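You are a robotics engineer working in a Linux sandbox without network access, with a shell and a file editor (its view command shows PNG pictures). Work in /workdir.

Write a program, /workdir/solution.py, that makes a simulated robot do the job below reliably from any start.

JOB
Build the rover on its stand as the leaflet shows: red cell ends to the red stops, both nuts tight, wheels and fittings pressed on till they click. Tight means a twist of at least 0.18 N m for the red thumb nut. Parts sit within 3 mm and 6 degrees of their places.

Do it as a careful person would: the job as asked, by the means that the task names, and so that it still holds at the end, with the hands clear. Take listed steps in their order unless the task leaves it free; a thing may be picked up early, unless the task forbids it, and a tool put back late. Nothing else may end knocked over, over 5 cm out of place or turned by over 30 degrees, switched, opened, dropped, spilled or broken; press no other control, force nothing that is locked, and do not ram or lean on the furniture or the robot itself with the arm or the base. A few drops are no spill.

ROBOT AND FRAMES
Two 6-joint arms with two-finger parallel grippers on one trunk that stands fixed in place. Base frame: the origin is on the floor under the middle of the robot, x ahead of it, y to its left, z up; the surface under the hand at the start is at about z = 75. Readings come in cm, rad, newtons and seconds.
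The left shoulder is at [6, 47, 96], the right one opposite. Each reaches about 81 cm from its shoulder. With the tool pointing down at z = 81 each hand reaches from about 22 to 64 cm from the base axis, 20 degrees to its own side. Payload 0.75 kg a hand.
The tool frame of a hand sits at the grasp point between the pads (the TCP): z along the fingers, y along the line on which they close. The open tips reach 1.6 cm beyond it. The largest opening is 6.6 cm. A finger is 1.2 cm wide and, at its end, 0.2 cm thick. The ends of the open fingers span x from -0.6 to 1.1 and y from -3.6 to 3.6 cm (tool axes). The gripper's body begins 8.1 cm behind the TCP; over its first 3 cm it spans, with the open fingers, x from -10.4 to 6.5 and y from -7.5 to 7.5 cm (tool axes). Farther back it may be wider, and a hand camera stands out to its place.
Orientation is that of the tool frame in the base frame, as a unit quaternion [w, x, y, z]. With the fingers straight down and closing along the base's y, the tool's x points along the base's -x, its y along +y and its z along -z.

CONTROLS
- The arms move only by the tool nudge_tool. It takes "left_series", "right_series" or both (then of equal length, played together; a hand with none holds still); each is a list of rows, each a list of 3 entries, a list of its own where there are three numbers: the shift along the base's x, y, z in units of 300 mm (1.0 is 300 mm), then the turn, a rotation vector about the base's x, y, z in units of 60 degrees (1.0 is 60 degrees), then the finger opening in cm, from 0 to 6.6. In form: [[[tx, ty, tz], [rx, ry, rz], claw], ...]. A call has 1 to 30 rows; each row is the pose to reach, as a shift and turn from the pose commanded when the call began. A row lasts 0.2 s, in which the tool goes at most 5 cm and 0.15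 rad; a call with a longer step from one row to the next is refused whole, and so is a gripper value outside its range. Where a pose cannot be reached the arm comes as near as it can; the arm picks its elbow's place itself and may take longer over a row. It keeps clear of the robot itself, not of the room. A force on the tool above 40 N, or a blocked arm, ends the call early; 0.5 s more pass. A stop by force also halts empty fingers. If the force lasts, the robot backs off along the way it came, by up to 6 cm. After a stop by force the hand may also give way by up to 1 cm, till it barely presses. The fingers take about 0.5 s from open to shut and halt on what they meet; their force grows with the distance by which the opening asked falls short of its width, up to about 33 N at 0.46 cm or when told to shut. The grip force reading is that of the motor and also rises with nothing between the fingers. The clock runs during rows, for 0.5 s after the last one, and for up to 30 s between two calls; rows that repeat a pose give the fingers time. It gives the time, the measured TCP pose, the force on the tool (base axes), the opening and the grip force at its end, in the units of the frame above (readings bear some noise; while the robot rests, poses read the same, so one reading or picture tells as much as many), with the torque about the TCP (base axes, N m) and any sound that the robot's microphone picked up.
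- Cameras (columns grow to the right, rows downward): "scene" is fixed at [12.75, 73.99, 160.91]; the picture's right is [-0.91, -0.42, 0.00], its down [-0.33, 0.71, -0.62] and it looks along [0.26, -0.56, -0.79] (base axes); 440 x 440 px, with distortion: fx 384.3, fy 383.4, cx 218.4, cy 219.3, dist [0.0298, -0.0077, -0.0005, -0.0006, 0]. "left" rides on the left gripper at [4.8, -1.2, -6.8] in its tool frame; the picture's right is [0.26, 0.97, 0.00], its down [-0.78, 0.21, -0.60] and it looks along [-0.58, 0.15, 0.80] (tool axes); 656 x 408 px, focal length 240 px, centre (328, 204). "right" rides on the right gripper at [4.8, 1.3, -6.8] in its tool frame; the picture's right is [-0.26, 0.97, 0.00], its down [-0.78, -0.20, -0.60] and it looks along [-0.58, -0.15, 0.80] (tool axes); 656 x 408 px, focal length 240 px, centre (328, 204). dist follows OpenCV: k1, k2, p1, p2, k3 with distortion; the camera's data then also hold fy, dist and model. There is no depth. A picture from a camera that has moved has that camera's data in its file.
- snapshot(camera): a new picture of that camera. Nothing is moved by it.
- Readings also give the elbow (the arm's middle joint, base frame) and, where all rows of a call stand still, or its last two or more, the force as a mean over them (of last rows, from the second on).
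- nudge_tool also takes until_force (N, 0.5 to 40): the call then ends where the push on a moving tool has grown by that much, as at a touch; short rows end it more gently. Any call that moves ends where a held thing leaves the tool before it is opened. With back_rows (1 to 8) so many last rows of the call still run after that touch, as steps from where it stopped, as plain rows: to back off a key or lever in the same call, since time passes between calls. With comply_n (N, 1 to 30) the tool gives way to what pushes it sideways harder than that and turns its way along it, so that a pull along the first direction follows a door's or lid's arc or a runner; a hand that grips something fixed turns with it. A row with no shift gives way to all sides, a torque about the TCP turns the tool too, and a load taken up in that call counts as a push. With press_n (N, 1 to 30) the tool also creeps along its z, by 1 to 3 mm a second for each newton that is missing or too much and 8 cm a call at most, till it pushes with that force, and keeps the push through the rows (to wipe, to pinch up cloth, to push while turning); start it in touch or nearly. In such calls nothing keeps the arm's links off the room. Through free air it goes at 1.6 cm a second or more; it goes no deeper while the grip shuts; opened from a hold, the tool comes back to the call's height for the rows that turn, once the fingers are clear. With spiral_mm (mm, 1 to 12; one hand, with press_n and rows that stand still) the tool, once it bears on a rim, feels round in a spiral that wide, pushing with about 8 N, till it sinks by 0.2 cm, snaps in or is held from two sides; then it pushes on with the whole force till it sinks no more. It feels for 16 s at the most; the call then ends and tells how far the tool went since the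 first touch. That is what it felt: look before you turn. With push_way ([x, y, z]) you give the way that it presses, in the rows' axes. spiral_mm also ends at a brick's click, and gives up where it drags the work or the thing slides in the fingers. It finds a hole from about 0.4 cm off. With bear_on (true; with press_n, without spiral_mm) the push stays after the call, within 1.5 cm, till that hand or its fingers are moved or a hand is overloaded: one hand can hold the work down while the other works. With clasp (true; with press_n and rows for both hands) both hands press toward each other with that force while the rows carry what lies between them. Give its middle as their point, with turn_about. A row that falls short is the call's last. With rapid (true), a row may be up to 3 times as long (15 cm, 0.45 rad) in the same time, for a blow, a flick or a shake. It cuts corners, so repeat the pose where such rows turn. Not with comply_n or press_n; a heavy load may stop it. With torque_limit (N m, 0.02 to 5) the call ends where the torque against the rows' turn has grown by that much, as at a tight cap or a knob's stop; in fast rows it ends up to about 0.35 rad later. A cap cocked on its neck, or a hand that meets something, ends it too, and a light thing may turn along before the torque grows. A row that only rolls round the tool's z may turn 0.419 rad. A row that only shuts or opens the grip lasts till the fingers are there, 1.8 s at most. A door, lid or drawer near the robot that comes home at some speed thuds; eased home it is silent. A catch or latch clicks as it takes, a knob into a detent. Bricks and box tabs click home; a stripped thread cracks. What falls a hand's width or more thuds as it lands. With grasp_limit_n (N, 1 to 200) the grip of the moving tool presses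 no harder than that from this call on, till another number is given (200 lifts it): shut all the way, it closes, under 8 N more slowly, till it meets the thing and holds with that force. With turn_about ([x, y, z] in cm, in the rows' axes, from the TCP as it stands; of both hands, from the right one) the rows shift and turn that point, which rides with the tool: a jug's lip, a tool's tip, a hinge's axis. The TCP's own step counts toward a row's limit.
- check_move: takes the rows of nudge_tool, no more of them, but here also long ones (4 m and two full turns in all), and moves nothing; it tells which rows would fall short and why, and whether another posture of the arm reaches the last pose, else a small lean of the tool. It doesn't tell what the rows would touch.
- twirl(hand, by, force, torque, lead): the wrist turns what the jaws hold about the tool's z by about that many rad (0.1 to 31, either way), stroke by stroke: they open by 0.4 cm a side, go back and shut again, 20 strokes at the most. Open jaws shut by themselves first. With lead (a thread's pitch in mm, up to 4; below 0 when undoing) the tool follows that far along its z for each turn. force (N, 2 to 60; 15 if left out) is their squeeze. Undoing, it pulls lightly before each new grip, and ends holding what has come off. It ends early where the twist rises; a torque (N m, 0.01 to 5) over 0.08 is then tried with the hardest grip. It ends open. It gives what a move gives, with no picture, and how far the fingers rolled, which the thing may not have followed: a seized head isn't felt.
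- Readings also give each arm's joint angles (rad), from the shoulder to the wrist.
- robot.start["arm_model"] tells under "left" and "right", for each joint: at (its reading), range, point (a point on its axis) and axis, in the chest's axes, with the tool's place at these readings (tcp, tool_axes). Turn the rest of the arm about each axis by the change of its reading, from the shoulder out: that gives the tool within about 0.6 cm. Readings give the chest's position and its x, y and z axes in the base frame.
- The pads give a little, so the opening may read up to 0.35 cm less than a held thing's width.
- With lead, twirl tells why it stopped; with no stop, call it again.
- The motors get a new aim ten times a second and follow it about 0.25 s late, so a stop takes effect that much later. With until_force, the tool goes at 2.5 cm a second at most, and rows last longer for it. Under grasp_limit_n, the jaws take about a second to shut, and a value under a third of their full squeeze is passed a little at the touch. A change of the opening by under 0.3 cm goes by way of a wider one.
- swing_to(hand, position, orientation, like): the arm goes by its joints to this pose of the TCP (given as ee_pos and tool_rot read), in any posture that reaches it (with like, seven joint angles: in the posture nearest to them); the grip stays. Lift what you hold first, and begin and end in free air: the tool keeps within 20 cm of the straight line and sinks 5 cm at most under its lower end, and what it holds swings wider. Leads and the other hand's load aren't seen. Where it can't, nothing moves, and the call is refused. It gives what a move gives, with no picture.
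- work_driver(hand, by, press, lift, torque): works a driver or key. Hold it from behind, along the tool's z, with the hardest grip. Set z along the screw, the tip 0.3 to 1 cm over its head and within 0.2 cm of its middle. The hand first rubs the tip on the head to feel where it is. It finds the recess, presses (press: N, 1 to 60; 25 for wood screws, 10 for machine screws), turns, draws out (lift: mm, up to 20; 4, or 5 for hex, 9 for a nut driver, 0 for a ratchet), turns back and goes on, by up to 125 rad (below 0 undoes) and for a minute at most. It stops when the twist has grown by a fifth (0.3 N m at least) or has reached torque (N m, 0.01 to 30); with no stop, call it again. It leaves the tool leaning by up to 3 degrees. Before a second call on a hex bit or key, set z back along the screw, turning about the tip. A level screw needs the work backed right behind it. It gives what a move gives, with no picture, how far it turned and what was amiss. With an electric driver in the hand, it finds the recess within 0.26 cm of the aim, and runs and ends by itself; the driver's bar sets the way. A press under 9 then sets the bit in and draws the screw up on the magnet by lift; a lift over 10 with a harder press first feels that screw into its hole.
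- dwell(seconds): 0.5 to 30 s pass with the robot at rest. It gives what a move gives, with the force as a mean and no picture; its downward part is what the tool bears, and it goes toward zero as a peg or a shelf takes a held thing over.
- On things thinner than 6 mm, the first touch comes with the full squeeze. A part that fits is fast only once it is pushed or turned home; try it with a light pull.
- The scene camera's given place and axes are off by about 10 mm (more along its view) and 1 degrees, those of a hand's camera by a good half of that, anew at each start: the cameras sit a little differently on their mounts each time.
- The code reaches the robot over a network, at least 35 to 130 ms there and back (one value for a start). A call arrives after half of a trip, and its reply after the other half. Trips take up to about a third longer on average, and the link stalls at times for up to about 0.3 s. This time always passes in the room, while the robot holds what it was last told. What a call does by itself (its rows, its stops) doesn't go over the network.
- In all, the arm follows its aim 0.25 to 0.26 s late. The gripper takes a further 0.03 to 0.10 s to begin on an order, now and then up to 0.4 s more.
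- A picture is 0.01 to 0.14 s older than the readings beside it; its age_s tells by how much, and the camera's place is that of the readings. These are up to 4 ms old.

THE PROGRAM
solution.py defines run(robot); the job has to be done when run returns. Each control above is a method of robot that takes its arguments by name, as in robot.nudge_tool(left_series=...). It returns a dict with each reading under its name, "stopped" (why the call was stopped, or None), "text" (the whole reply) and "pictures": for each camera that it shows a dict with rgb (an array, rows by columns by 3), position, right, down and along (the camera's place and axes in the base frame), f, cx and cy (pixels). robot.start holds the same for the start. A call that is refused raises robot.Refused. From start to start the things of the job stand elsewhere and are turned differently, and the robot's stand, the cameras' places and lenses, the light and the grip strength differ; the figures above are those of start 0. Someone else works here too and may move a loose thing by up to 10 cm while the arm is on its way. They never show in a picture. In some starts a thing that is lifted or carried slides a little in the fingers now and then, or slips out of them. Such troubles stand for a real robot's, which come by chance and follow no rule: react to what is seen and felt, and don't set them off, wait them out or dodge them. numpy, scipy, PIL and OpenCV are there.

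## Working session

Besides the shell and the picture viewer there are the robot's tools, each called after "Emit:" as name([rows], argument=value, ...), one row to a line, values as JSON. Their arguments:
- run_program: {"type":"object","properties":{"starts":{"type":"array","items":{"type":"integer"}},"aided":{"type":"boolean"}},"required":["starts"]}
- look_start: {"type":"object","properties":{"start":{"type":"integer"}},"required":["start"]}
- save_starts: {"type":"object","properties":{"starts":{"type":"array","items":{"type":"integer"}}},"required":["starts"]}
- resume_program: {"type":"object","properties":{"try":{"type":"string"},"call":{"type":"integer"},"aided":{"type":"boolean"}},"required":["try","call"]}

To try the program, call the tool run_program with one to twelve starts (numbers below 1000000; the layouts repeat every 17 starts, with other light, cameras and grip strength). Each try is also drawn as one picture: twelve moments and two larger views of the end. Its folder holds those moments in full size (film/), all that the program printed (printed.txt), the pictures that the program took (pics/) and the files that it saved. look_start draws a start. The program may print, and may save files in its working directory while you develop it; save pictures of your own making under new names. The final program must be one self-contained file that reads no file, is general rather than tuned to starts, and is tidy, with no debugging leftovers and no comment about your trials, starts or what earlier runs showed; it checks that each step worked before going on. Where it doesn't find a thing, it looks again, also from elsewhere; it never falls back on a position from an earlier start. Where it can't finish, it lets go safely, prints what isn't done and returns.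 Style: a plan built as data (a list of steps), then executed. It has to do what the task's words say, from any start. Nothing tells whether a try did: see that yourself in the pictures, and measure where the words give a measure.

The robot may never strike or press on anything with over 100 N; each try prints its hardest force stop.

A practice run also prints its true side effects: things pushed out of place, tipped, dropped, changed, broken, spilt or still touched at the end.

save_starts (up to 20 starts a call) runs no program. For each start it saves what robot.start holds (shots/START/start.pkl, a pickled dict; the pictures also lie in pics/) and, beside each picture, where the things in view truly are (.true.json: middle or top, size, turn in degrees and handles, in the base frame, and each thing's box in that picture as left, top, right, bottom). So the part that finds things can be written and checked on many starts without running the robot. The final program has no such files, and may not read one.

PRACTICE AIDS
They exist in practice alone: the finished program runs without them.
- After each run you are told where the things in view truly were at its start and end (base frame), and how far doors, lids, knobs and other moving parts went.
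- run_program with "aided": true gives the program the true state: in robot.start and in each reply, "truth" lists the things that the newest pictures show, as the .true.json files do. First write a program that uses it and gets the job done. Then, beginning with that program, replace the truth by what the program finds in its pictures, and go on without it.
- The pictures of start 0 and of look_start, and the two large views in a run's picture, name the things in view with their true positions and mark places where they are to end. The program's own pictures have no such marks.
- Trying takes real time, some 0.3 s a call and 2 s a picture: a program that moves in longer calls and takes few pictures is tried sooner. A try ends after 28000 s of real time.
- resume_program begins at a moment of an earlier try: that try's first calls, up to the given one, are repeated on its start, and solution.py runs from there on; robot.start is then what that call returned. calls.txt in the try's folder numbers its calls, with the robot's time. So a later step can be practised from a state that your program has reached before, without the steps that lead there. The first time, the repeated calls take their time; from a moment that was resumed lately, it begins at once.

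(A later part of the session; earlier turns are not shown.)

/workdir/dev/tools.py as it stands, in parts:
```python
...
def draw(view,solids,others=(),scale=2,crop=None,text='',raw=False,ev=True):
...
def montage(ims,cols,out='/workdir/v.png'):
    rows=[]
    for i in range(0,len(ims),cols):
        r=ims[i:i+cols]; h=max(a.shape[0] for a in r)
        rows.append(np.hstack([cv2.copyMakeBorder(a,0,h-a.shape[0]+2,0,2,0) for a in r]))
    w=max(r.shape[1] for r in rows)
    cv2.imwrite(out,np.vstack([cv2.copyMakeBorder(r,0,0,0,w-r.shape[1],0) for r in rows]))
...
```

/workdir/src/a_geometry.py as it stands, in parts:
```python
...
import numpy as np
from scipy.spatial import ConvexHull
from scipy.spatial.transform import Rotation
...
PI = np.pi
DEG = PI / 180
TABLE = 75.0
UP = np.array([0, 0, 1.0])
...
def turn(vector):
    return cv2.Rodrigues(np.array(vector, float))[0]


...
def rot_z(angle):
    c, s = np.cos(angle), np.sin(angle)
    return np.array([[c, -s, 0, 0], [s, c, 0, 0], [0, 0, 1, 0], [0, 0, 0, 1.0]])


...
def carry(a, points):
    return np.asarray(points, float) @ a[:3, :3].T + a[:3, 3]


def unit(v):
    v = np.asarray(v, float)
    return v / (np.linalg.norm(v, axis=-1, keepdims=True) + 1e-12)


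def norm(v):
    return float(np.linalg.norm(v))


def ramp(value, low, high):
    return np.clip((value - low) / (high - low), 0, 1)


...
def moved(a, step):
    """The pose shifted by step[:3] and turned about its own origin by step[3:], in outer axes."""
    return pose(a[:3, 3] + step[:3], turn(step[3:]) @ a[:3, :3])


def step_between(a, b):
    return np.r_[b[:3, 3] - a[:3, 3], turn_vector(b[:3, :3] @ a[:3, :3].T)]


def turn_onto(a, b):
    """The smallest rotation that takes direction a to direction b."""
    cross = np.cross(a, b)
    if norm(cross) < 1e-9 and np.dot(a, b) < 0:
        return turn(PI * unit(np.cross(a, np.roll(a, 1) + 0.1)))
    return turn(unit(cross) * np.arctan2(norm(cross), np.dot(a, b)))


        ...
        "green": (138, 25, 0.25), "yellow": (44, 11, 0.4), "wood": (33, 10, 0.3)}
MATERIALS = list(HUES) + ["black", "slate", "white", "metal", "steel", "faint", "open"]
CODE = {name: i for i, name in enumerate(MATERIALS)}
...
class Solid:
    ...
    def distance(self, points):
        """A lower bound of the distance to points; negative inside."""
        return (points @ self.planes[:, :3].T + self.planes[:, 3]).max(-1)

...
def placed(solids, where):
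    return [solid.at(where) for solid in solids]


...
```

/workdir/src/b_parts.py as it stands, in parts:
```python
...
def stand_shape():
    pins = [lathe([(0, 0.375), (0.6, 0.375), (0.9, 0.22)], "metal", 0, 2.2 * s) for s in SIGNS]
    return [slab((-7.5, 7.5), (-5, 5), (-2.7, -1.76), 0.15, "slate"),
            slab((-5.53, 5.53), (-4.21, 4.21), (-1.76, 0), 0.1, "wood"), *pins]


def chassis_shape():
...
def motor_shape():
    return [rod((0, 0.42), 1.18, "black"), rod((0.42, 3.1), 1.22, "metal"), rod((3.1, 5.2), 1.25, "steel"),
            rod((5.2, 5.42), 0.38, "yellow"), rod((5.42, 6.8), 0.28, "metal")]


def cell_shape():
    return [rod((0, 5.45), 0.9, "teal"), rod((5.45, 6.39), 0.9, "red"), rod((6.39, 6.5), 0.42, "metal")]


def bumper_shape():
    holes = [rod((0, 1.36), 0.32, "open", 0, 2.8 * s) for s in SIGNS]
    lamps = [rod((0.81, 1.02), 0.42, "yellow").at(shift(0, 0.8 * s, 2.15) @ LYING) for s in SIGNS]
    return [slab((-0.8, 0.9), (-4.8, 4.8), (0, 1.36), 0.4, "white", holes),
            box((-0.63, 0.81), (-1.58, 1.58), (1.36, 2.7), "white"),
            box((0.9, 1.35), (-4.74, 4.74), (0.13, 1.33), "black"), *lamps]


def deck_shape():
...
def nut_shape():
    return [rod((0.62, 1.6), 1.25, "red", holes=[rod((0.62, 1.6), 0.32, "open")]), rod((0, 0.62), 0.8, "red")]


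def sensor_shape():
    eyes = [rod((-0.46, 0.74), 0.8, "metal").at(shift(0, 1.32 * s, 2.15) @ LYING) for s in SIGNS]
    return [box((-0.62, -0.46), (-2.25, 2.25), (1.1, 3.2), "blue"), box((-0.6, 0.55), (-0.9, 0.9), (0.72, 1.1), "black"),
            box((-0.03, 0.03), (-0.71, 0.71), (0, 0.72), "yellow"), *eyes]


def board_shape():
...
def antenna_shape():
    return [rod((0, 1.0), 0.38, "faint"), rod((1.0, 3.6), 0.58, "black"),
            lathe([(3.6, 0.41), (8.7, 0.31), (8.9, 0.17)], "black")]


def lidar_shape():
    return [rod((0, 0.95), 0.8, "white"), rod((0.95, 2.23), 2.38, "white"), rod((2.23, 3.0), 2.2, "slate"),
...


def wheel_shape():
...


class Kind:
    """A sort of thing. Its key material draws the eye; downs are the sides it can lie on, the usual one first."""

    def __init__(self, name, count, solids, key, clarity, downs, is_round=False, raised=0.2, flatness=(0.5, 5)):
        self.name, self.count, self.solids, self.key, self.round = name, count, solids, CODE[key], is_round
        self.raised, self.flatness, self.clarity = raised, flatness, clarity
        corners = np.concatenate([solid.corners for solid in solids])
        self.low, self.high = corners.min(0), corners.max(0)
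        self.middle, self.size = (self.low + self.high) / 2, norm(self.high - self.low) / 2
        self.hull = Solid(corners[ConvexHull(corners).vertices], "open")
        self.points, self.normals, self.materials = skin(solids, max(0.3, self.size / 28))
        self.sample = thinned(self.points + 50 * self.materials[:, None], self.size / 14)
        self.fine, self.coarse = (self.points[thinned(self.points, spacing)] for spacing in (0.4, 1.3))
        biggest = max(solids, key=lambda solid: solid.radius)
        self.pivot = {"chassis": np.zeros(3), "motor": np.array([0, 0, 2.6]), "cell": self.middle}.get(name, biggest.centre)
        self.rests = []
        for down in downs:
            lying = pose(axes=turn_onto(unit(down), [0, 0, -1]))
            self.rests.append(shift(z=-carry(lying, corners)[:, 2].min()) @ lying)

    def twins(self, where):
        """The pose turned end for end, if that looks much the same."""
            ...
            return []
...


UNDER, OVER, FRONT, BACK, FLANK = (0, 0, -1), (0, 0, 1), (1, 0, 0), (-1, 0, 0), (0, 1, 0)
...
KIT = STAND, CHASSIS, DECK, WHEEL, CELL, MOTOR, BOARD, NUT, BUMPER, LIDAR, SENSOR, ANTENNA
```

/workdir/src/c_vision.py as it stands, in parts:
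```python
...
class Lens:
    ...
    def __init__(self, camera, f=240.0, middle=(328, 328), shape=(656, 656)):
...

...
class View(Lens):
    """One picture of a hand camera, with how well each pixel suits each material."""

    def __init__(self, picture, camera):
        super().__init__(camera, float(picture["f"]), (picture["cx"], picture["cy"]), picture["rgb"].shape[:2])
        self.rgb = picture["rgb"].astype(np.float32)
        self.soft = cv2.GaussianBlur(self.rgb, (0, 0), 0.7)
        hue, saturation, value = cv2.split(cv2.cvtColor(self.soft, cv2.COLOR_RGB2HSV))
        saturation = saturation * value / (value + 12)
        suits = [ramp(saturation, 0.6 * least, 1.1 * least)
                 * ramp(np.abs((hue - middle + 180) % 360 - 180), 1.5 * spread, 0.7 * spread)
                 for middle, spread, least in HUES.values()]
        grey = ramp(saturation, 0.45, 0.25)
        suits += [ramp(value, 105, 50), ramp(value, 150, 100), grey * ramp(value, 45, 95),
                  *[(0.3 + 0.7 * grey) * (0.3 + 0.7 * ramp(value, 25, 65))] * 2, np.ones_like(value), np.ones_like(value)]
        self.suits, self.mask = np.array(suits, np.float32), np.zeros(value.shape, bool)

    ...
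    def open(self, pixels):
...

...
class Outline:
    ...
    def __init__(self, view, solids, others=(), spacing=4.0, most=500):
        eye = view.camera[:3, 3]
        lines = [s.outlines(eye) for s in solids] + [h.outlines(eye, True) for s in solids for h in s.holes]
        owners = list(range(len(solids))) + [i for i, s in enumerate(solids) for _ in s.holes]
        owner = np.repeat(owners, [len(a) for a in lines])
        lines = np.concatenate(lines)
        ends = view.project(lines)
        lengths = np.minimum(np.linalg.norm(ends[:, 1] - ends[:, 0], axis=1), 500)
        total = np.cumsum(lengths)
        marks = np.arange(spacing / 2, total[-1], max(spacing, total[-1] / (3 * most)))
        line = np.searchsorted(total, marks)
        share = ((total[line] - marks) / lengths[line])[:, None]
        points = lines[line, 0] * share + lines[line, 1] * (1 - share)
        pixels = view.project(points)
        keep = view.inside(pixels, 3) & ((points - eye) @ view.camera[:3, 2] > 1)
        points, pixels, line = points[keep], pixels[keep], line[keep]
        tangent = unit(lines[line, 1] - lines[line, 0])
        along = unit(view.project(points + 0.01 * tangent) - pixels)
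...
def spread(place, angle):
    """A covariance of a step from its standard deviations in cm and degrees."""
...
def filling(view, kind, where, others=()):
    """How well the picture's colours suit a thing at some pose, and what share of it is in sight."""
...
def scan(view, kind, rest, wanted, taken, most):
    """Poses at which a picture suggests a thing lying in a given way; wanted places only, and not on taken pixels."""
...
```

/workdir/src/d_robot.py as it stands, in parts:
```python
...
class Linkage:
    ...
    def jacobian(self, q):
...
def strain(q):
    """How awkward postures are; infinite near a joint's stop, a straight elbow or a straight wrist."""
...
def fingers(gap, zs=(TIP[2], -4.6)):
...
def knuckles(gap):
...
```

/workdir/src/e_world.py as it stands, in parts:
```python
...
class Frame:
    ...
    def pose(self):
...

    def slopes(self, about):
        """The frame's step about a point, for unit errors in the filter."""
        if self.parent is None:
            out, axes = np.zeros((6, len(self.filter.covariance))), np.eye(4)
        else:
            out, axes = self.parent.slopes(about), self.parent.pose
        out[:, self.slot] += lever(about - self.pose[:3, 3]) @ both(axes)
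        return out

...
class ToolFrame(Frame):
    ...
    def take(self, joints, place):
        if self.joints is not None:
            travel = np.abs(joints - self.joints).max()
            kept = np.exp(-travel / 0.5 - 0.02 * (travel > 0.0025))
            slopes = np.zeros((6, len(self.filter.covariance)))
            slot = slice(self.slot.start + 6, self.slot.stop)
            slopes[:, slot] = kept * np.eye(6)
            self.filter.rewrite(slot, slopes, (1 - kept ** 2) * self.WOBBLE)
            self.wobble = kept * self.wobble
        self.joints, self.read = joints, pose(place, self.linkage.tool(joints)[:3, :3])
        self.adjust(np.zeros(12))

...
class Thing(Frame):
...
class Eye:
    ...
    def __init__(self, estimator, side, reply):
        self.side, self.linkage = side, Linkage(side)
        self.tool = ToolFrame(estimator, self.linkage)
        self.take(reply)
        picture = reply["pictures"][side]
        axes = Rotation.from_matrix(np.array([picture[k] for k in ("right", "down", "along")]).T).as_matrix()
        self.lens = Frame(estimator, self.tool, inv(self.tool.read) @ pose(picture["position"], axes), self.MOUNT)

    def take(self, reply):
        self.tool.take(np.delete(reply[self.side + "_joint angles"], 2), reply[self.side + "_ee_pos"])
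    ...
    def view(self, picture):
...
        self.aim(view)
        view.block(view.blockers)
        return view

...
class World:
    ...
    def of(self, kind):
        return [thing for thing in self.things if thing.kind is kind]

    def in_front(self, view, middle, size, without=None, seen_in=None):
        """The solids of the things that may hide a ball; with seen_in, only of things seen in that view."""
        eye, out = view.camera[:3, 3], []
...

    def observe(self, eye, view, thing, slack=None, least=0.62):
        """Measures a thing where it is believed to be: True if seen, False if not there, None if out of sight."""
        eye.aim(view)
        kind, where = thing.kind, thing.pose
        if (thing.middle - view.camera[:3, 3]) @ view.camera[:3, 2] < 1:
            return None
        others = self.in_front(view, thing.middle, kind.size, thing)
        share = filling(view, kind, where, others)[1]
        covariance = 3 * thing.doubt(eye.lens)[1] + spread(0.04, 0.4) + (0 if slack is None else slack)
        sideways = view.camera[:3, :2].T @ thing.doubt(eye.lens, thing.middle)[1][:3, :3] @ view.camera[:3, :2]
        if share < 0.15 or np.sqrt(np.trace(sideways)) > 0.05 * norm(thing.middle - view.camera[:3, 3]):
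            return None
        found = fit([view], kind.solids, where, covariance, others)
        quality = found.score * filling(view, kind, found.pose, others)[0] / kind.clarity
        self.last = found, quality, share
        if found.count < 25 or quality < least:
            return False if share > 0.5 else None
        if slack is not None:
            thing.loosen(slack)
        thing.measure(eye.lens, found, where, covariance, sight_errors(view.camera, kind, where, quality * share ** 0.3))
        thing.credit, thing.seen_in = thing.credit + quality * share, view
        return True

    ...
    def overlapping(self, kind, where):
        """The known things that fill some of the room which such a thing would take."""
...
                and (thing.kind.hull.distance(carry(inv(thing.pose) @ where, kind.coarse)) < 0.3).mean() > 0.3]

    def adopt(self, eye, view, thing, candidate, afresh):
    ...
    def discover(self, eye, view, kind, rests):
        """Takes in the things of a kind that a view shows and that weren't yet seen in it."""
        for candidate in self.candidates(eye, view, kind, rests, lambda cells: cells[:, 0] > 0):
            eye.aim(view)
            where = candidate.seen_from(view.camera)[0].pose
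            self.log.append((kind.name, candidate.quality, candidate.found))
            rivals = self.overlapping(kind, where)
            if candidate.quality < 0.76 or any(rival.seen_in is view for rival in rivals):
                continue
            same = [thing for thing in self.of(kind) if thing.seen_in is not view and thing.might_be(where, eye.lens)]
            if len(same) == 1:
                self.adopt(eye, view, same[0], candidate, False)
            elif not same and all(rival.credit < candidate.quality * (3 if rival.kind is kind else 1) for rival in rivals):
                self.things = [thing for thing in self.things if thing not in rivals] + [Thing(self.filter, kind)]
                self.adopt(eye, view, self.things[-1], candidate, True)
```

```bash
cd /workdir; python - <<'E'
s=open('src/b_parts.py').read()
a=s.index('STAND = Kind')
s=s[:a]+'''STAND = Kind("stand", 1, stand_shape(), "wood", 0.69, [UNDER], raised=0, flatness=(0.05, 0.2))
CHASSIS = Kind("chassis", 1, chassis_shape(), "orange", 0.54, [UNDER, OVER], raised=0.4, flatness=(0.3, 1))
DECK = Kind("deck", 1, deck_shape(), "blue", 0.54, [UNDER, OVER], raised=0.9)
WHEEL = Kind("wheel", 4, wheel_shape(), "black", 0.67, [FRONT, OVER, (0.5, 0, -1)], True, 0.4, (0.3, 3))
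CELL = Kind("cell", 2, cell_shape(), "teal", 0.5, [FRONT, UNDER], True, 0.4, (0.3, 3))
MOTOR = Kind("motor", 4, motor_shape(), "metal", 0.68, [FRONT, UNDER], True, 0.4, (0.3, 3))
BOARD = Kind("board", 1, board_shape(), "green", 0.54, [UNDER, OVER])
NUT = Kind("nut", 2, nut_shape(), "red", 0.77, [UNDER, OVER, FRONT], True)
BUMPER = Kind("bumper", 1, bumper_shape(), "black", 0.52, [UNDER, BACK, FRONT, OVER], raised=0.4)
LIDAR = Kind("lidar", 1, lidar_shape(), "white", 0.64, [UNDER, OVER, FRONT], True)
SENSOR = Kind("sensor", 1, sensor_shape(), "blue", 0.46, [FRONT, BACK, UNDER, OVER, FLANK])
ANTENNA = Kind("antenna", 1, antenna_shape(), "black", 0.76, [UNDER, FRONT], True, 0.4)
KIT = STAND, CHASSIS, DECK, WHEEL, CELL, MOTOR, BOARD, NUT, BUMPER, LIDAR, SENSOR, ANTENNA
'''
s=s.replace("solids, key, downs, is_round=False, raised=0.2, flatness=(0.5, 5), clarity=0.7):","solids, key, clarity, downs, is_round=False, raised=0.2, flatness=(0.5, 5)):")
open('src/b_parts.py','w').write(s)
s=open('src/e_world.py').read()
s=s.replace('''        return [thing for thing in self.things
                if norm(thing.middle - carry(where, kind.middle)) < thing.kind.size + kind.size
                and (thing.kind.hull.distance(carry(inv(thing.pose) @ where, kind.coarse)) < 0.3).mean() > 0.3]
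''','''        apart = [norm(thing.middle - carry(where, kind.middle)) for thing in self.things]
        return [thing for thing, distance in zip(self.things, apart) if distance < 1.7 or distance < thing.kind.size + kind.size
                and (thing.kind.hull.distance(carry(inv(thing.pose) @ where, kind.coarse)) < 0.3).mean() > 0.3]
''').replace("candidate.quality < 0.62","candidate.quality < 0.76").replace("least=0.55","least=0.62")
s=s.replace("[Thing(self.filter, kind)]","[Thing(self.filter, kind)]")
open('src/e_world.py','w').write(s)
E
cat > /tmp/a.py <<'E'
exec(open('/workdir/dev/survey_test.py').read().split("\nif __name__")[0])
ims=[]
for s,n,k in ((23,3,BOARD),(27,3,BOARD),(20,0,ANTENNA),(23,0,ANTENNA),(22,4,BUMPER),(22,5,BUMPER)):
    things,log,cams=pickle.load(open(f'/tmp/sv{s}.pkl','rb')); L=pickle.load(open(f'/workdir/runs/010_start{s}/log.pkl','rb'))
    v=View(L[n][2],cams[n]); G=scan(v,k,0,lambda c:c[:,0]>0,v.mask,3); out=[]
    for g in G+k.twins(G[0]) if G else []:
        f=fit([v],k.solids,g,spread(.6,(2.5,2.5,7)),rounds=4); out.append((f.score*filling(v,k,f.pose)[0],f,g))
    print(s,k.name,[(np.round(carry(g,k.middle)[:2]).tolist(),round(f.score,2),f.count,np.round(filling(v,k,f.pose),2).tolist()) for q,f,g in out])
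    q,f,g=max(out,key=lambda a:a[0]); ims.append(draw(v,placed(k.solids,f.pose),scale=260))
montage(ims,6)
E
python /tmp/a.py
```

```text
23 board []Traceback (most recent call last):
  File "/tmp/a.py", line 9, in <module>
    q,f,g=max(out,key=lambda a:a[0]); ims.append(draw(v,placed(k.solids,f.pose),scale=260))
          ~~~^^^^^^^^^^^^^^^^^^^^^^^
ValueError: max() iterable argument is empty
```

```bash
cd /workdir; python - <<'E'
s=open('/tmp/a.py').read()
s=s.replace("    q,f,g=max","    if not out: ims.append(cv2.resize(L[n][2]['rgb'][::-1,::-1,::-1],None,fx=.5,fy=.5)); continue\n    q,f,g=max").replace("montage(ims,6)","montage(ims,3)")
open('/tmp/a.py','w').write(s)
E
python /tmp/a.py
```

```text
23 board []
27 board [([58.0, 23.0], np.float64(0.24), 89, [0.54, 1.0]), ([58.0, 24.0], np.float64(0.13), 104, [0.44, 1.0]), ([58.0, 22.0], np.float64(0.14), 91, [0.39, 1.0]), ([58.0, 23.0], np.float64(0.22), 86, [0.39, 1.0])]
20 antenna [([36.0, -26.0], np.float64(0.91), 17, [0.99, 1.0]), ([31.0, -36.0], np.float64(0.25), 41, [0.82, 1.0]), ([59.0, -43.0], np.float64(0.35), 29, [1.0, 1.0])]
23 antenna [([35.0, -25.0], np.float64(0.7), 15, [0.99, 1.0]), ([29.0, -18.0], 0.0, 0, [0.95, 1.0]), ([57.0, -44.0], np.float64(0.33), 29, [0.98, 1.0])]
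22 bumper [([30.0, 59.0], np.float64(0.23), 110, [0.73, 1.0]), ([59.0, 42.0], np.float64(0.31), 76, [0.67, 1.0]), ([43.0, 64.0], np.float64(0.22), 87, [0.7, 1.0]), ([31.0, 59.0], np.float64(0.57), 107, [0.72, 1.0])]
22 bumper [([34.0, 60.0], np.float64(0.3), 111, [0.61, 1.0]), ([32.0, 56.0], np.float64(0.35), 125, [0.6, 1.0]), ([49.0, 85.0], np.float64(0.23), 72, [0.7, 1.0]), ([34.0, 60.0], np.float64(0.19), 113, [0.5, 1.0])]
```

View /workdir/v.png

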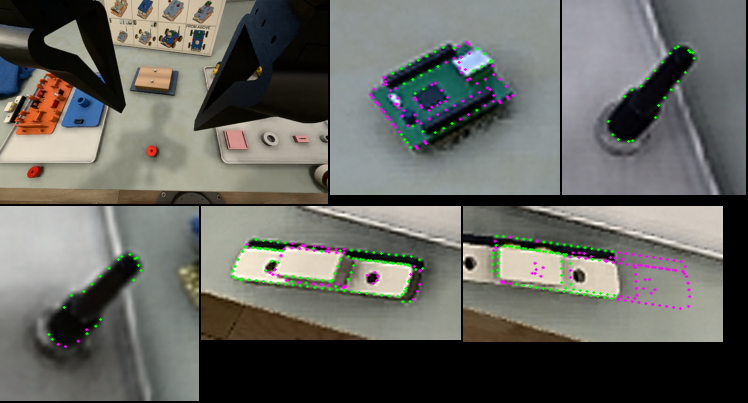

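```bash
cd /workdir; python - <<'E'
s=open('src/c_vision.py').read()
s=s.replace('''    def __init__(self, picture, camera):
        super().__init__(camera, float(picture["f"]), (picture["cx"], picture["cy"]), picture["rgb"].shape[:2])
        self.rgb = picture["rgb"].astype(np.float32)
''','''    def __init__(self, picture, camera, gain=(1, 1, 1)):
        super().__init__(camera, float(picture["f"]), (picture["cx"], picture["cy"]), picture["rgb"].shape[:2])
        self.rgb = picture["rgb"] * np.float32(gain)
''')
s=s.replace("marks = np.arange(spacing / 2, total[-1], max(spacing, total[-1] / (3 * most)))","marks = np.arange(1, total[-1], max(np.clip(total[-1] / 120, 1.5, spacing), total[-1] / (3 * most)))")
open('src/c_vision.py','w').write(s)
s=open('src/e_world.py').read()
s=s.replace('''        view = View(picture, self.lens.pose)
''','''        pixels = picture["rgb"][::4, ::4].reshape(-1, 3).astype(float)
        pale = pixels[(pixels.max(1) > 70) & (pixels.min(1) > 0.65 * pixels.max(1))]
        if len(pale) > 500 and len(self.greys) < 12:
            self.greys.append(np.median(pale, 0))
        view = View(picture, self.lens.pose, GREY / np.median(self.greys or [GREY], 0))
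''').replace('''pose(picture["position"], axes), self.MOUNT)
''','''pose(picture["position"], axes), self.MOUNT)
        self.greys = []
''')
open('src/e_world.py','w').write(s)
E
cat > /tmp/a.py <<'E'
import pickle,numpy as np
A=[]
for s in [17,18,20,21,22,23,24,25,27,28,31,33]:
    L=pickle.load(open(f'/workdir/runs/010_start{s}/log.pkl','rb')); g={'left':[],'right':[]}
    for side,r,p in L:
        x=p['rgb'][::4,::4].reshape(-1,3).astype(float); g[side].append(np.median(x[(x.max(1)>70)&(x.min(1)>.65*x.max(1))],0))
    A+=[np.median(v,0) for v in g.values()]
A=np.array(A); print(np.median(A,0),A.min(0),A.max(0),(A/A[:,1:2]).std(0))
E
python /tmp/a.py
```

```text
[139.   138.25 130.  ] [113. 111. 101.] [169. 172. 170.] [0.02688406 0.         0.03772089]
```

```bash
cd /workdir; python - <<'E'
s=open('src/a_geometry.py').read()
s=s.replace('MATERIALS = list','GREY = np.array([139.0, 138.0, 130.0])\nMATERIALS = list')
s=s.replace('''def turn_onto(a, b):''','''def between(a, b, stride, twist):
    """Poses on the straight way from a to b, with b but without a."""
    step = step_between(a, b)
    count = int(max(norm(step[:3]) / stride, norm(step[3:]) / twist)) + 1
    return np.array([moved(a, step * (k + 1) / count) for k in range(count)])


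def turn_onto(a, b):''')
open('src/a_geometry.py','w').write(s)
s=open('src/e_world.py').read()
s=s.replace('''        self.joints, self.read = joints, pose(place, self.linkage.tool(joints)[:3, :3])
''','''        self.read = pose(place, self.linkage.tool(joints)[:3, :3])
        exact = self.linkage.joints(self.read)
        self.joints = exact if np.abs(exact - joints).max() < 0.01 else joints
''').replace('''    def slopes(self, about):
        out = np.zeros((6, len(self.filter.covariance)))
''','''    def joints_for(self, tools):
        """The joint readings at which the tool truly has some poses."""
        tools = np.array(tools)
        tools[..., :3, 3] -= self.wobble[:3]
        tools[..., :3, :3] = turn(-self.wobble[3:]) @ tools[..., :3, :3]
        return self.linkage.joints(tools) - self.offsets

    def pose_at(self, joints):
        return moved(self.linkage.tool(joints + self.offsets), self.wobble)

    def slopes(self, about):
        out = np.zeros((6, len(self.filter.covariance)))
''')
open('src/e_world.py','w').write(s)
E
cat > src/f_arm.py <<'E'


# ---------------------------------------------------------------- moving an arm

class Trouble(Exception):
    """Something didn't go as planned; the step may be tried anew."""


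class Arm(Eye):
    """Moves by joint readings. Friction leaves each joint behind its command, so the rows lead by that much."""

    PLAY = np.array([5.0, 12.7, 9.0, 3.1, 3.2, 4.8]) / 1000
    SAG = np.array([0, 19.0, 8.4, 0.5, 2.0, -1.3]) / 1000
    STIFFNESS = np.array([150, 150, 125, 30, 30, 15.0])

    def __init__(self, robot, estimator, side):
        self.robot = robot
        super().__init__(estimator, side, robot.start)
        self.lag, self.claw, self.held, self.grip, self.heard = np.zeros(6), WIDEST, None, None, ""

    @property
    def joints(self):
        return self.tool.joints

    @property
    def pose(self):
        return self.tool.pose

    def take(self, reply):
        super().take(reply)
        self.force = np.array(reply[self.side + "_contact_force"])
        self.torque = np.array(reply[self.side + "_torque"])

    def send(self, commands, **options):
        """Leads the commanded joints through some postures; tells why the arm stopped early, if it did."""
        tools = [self.linkage.tool(self.joints - self.lag - self.SAG)]
        for command in commands:
            tools += list(between(tools[-1], self.linkage.tool(command - self.SAG), 4.9, 0.147))
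        while len(tools) > 1:
            rows = []
            for tool in tools[1:31]:
                step = step_between(tools[0], tool)
                if norm(step[3:]) > 2.8:
                    break
                rows.append([(step[:3] / 30).tolist(), (step[3:] * 3 / PI).tolist(), float(self.claw)])
            reply = self.robot.nudge_tool(**{self.side + "_series": rows}, **options)
            self.take(reply)
            self.heard += reply["text"].lower()
            if reply["stopped"]:
                return reply["stopped"]
            tools = tools[len(rows):]
        return None

    def follow(self, path, push=None, **options):
        """Goes through postures, one a row. With push (N for each row, base axes) it is taken to end in touch."""
        lag, last, commands = self.lag.clip(-self.PLAY, self.PLAY), self.joints, []
        before = self.joints
        for k, posture in enumerate(path):
            moving = np.abs(posture - last) > 0.0007
            lag, last = np.where(moving, -self.PLAY * np.sign(posture - last), lag), np.where(moving, posture, last)
            extra = 0 if push is None else self.linkage.jacobian(posture)[:3].T @ push[k] / 100 / self.STIFFNESS
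            commands.append(posture - lag + extra)
        stopped = self.send(commands, **options)
        self.lag = self.joints - commands[-1]
        if stopped:
            self.lag = np.zeros(6)
        elif push is None:
            self.lag = np.where(np.abs(self.joints - before) > 0.002, lag, self.lag.clip(-self.PLAY, self.PLAY))
        return stopped

    def postures(self, tools):
        path = self.tool.joints_for(tools)
        if (path < LOWEST).any() or (path > HIGHEST).any() or (path[:, 2] + self.tool.offsets[2] < CRANK + 0.05).any() \
                or np.abs(np.diff(np.r_[[self.joints], path], axis=0)).max() > 1:
            raise Trouble("a pose is out of reach")
        return path

    def line(self, *targets, stride=1.5):
        """Goes straight to poses through free air."""
        tools = [self.pose]
        for target in targets:
            tools += list(between(tools[-1], target, stride, 0.1))
        self.free(self.postures(tools[1:]))

    def free(self, path):
        stopped = self.follow(path)
        if stopped:
            raise Trouble(f"the {self.side} arm stopped: {stopped}")

    def miss(self, target, point=TIP):
        return carry(target, point) - carry(self.pose, point)

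    def settle(self, target, tolerance, along=None, point=TIP):
        """Corrects the pose till a point of the hand is near its aim; along one direction it may be farther off."""
        for _ in range(5):
            miss = self.miss(target, point)
            if along is not None:
                miss -= 0.7 * along * (miss @ along)
            if norm(miss) < tolerance and norm(step_between(self.pose, target)[3:]) < 1.2 * DEG:
                return
            self.line(target)

    def jaws(self, opening, **options):
        self.claw = float(np.clip(opening, 0, WIDEST))
        before = self.joints
        self.send([self.joints - self.lag], **options)
        self.lag = self.lag + self.joints - before

    def relax(self):
        """Takes the command back to where the arm is, so that it no longer pushes."""
        command = self.joints
        self.send([command])
        self.lag = (self.joints - command).clip(-self.PLAY, self.PLAY)

    def snapshot(self):
        return self.view(self.robot.snapshot(camera=self.side)["pictures"][self.side])
E
cat > src/g_planner.py <<'E'


# ---------------------------------------------------------------- grips, and room for the hand

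X, Y, Z = np.eye(3)
SPINS = np.array([rot_z(k * PI / 12) for k in range(24)])


@functools.cache
def hand_shape(gap):
    solids = fingers(gap) + knuckles(gap) + HAND_BODY
    return np.array([s.planes for s in solids]), np.concatenate([s.corners for s in solids])


def clearance(tool, gap, points):
    """How far some points are from the fingers and from the rest of the hand."""
    local = (points - tool[:3, 3]) @ tool[:3, :3]
    local = local[(np.abs(local[:, :2]) < (13, 10)).all(1) & (local[:, 2] < 3.5) & (local[:, 2] > -26)]
    planes = hand_shape(round(gap, 1))[0]
    distance = (local @ planes[..., :3].reshape(-1, 3).T + planes[..., 3].ravel()).reshape(-1, len(planes), 6).max(2)
    return distance[:, :2].min(initial=2), distance[:, 2:].min(initial=2.5)


def headroom(tools, gap):
    """How high the fingers and the rest of the hand are over the table."""
    heights = tools[..., 2, :3] @ hand_shape(round(gap, 1))[1].T + tools[..., 2, 3:] - TABLE
    return heights[..., :16].min(-1), heights[..., 16:].min(-1)


def crowding(finger_room, body_room):
    cost = 2 * ramp(finger_room, 0.35, 0) ** 2 + 2 * ramp(body_room, 2.2, 0.6) ** 2
    return np.where((finger_room > 0) & (body_room > 0.6), cost, np.inf)


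class Grip:
    """A way to hold a thing: the tool's pose in the thing's frame, the thing's width there and the opening before."""

    def __init__(self, tool, width, opening, cost):
        self.tool, self.width, self.opening, self.cost = tool, width, opening, cost


def grips(point, closing, approach, width, depth, leans=(0, 15, -15, 30, -30), room=0.6, cost=0.0):
    """Grips whose tips pass a point by some depth, leaning about the line on which they close."""
    out = []
    for lean, sign in itertools.product(leans, SIGNS):
        y, z = sign * np.array(closing, float), turn(np.array(closing) * lean * DEG) @ approach
        tool = pose(point + depth * z, np.array([np.cross(y, z), y, z]).T) @ pose(-TIP)
        out.append(Grip(tool, width, min(width + 2 * room, WIDEST), cost + (lean / 40) ** 2))
    return out


WIDE = (0, 15, -15, 30, -30, 42, -42)
GRIPS = {
    CHASSIS: [g for s in SIGNS for g in grips((6.2 * s, 0, 1.1), X, -Z, 3.3, 0, (0, 15, -15, 28, -28), 0.3)],
    MOTOR: grips((0, 0, 2.6), Y, X, 2.44, 0.5, WIDE, 0.45) + grips((0, 0, 2.6), Y, Z, 2.44, 0.5, (45, -45), cost=1)[:2]
    + grips((0, 0, 3.6), Y, -Z, 2.5, 0.5, (45,), cost=1),
    CELL: grips((0, 0, 3.25), Y, X, 1.8, 0.4, WIDE, 0.5) + grips((0, 0, 3.6), Y, -Z, 1.8, 0.4, (45,), cost=1),
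    BUMPER: grips((0.2, 0, 1.75), Y, -Z, 3.16, 0, WIDE + (52, -52)),
    DECK: [g for a in range(0, 180, 30) for g in grips((2.4, 0, 1.5), rot_z(a * DEG)[:3, 0], -Z, 2.56, 0.3)],
    NUT: grips((0, 0, 1.0), Y, -Z, 2.55, 0.3, (0, 12, -12, 24, -24, 40, -40)),
    SENSOR: grips((-0.54, 0, 2.15), Y, -Z, 4.5, 0.55, (0, 20, -20, 35, -35, 45, -45, 55, -55, 70, -70, 90, -90, 135, -135)),
    BOARD: [g for x in (0, -1.5, 1.5) for g in grips((x, 0, 1.19), Y, -Z, 4.8, 0.45, WIDE, cost=abs(x) / 2)],
    ANTENNA: grips((0, 0, 2.7), Y, -Z, 1.16, 0.4, WIDE + (55, -55, 70, -70), 0.8),
    LIDAR: grips((0, 0, 2.0), Y, -Z, 4.76, 0.45, WIDE + (50, -50)),
    WHEEL: grips((0, 0, 2.3), Y, X, 5.88, 0.6, WIDE + (55, -55, 90, -90)),
}


def hand_poses(arm, kind, where, obstacles, way=None):
    """For each grip on a thing at some pose, the least cost of holding it there, and the tool's pose for that."""
    spins, out = SPINS if kind.round else SPINS[:1], []
    for grip in GRIPS[kind]:
        tools = where @ spins @ grip.tool
        back = tools.copy()
        back[:, :3, 3] -= 3.5 * (tools[:, :3, 2] if way is None else way)
        costs = strain(arm.tool.joints_for(tools)) + 0.3 * strain(arm.tool.joints_for(back)) + grip.cost / 2
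        costs += 2.5 * (1 + tools[:, 2, 2]) + crowding(*headroom(tools, grip.opening))
        best = np.inf, None
        for k in np.argsort(costs):
            if costs[k] >= best[0]:
                break
            room = np.minimum(clearance(tools[k], grip.opening, obstacles), clearance(back[k], grip.opening, obstacles))
            if costs[k] + crowding(*room) < best[0]:
                best = costs[k] + crowding(*room), tools[k]
        out.append(best)
    return np.array([cost for cost, _ in out]), [tool for _, tool in out]


def joint_way(arm, postures):
    """Rows along straight lines of the joints, from the present posture through some others."""
    path = [arm.joints]
    for posture in postures:
        start = path[-1]
        tools = [arm.linkage.tool(start + (posture - start) * share) for share in np.linspace(0, 1, 7)]
        steps = np.array([step_between(a, b) for a, b in zip(tools, tools[1:])])
        count = int(6 * max(np.linalg.norm(steps[:, :3], axis=1).max() / 4.2, np.linalg.norm(steps[:, 3:], axis=1).max() / 0.13)) + 1
        path += [start + (posture - start) * (k + 1) / count for k in range(count)]
    return np.array(path[1:-1] + [path[-1] + (path[-2] - path[-1]) * share for share in (0.4, 0.1, 0)])


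def way_room(arm, path, obstacles, tree):
    """For each posture on a path, how far the hand and what it holds stay from everything else."""
    rooms = []
    for posture in path:
        tool = arm.tool.pose_at(posture)
        room = min(*clearance(tool, max(arm.gap, arm.claw), obstacles), *headroom(tool, WIDEST))
        if arm.held is not None:
            load = carry(tool @ arm.held.local, arm.held.kind.coarse)
            room = min(room, load[:, 2].min() - TABLE - 0.8, tree.query(load, distance_upper_bound=2.5)[0].min() - 0.4)
        rooms.append(room)
    return np.array(rooms)


def plan_way(arm, target, obstacles):
    """A path of postures to a tool pose that keeps clear of some points, over them if need be."""
    goal, tree, best = arm.tool.joints_for(target), cKDTree(obstacles), (-np.inf, None)
    needed = min(1.9, *way_room(arm, [arm.joints, goal], obstacles, tree) - 0.1)
    inward = unit((arm.linkage.shoulder - (target[:3, 3] + arm.pose[:3, 3]) / 2) * [1, 1, 0])
    for rise, pull in ((0, 0), (2, 0), (5, 0), (9, 0), (5, 6), (13, 6), (9, 13), (16, 13)):
        level = max(target[2, 3], arm.pose[2, 3]) + rise
        vias = []
        for end in (arm.pose, target) if rise else ():
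            for extra in (0, 2, 4, 7, 10):
                via = arm.tool.joints_for(pose((pull + extra) * inward + (level - end[2, 3]) * UP) @ end)
                if np.isfinite(strain(via)):
                    vias.append(via)
                    break
        path = joint_way(arm, vias + [goal])
        fine = np.concatenate([path, (path + np.r_[[arm.joints], path[:-1]]) / 2])
        room = way_room(arm, fine, obstacles, tree).min()
        if room >= needed:
            return path
        best = max(best, (room, path), key=lambda entry: entry[0])
    if best[0] < min(needed, 0.5):
        raise Trouble("no clear way for the hand")
    return best[1]
E
sed -i 's/from scipy.spatial import ConvexHull/from scipy.spatial import ConvexHull, cKDTree/' src/a_geometry.py
cat > /tmp/a.py <<'E'
exec(open('/workdir/dev/tools.py').read())
for k,G in GRIPS.items():
    r=np.array([clearance(g.tool,g.opening,k.points) for g in G]); print(k.name,len(G),r[:,0].min().round(2),r[:,1].min().round(2),(r.min(1)<0.1).sum())
E
python /tmp/a.py
```

```text
chassis 20 -0.21 1.17 16
motor 18 0.38 2.48 0
cell 16 0.46 2.5 0
bumper 18 -0.01 2.5 8
deck 60 0.54 2.29 0
nut 14 0.64 2.5 0
sensor 30 0.55 2.5 0
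board 42 0.55 2.46 0
antenna 22 0.75 0.88 0
lidar 18 0.57 2.5 0
wheel 22 0.34 2.5 0
```

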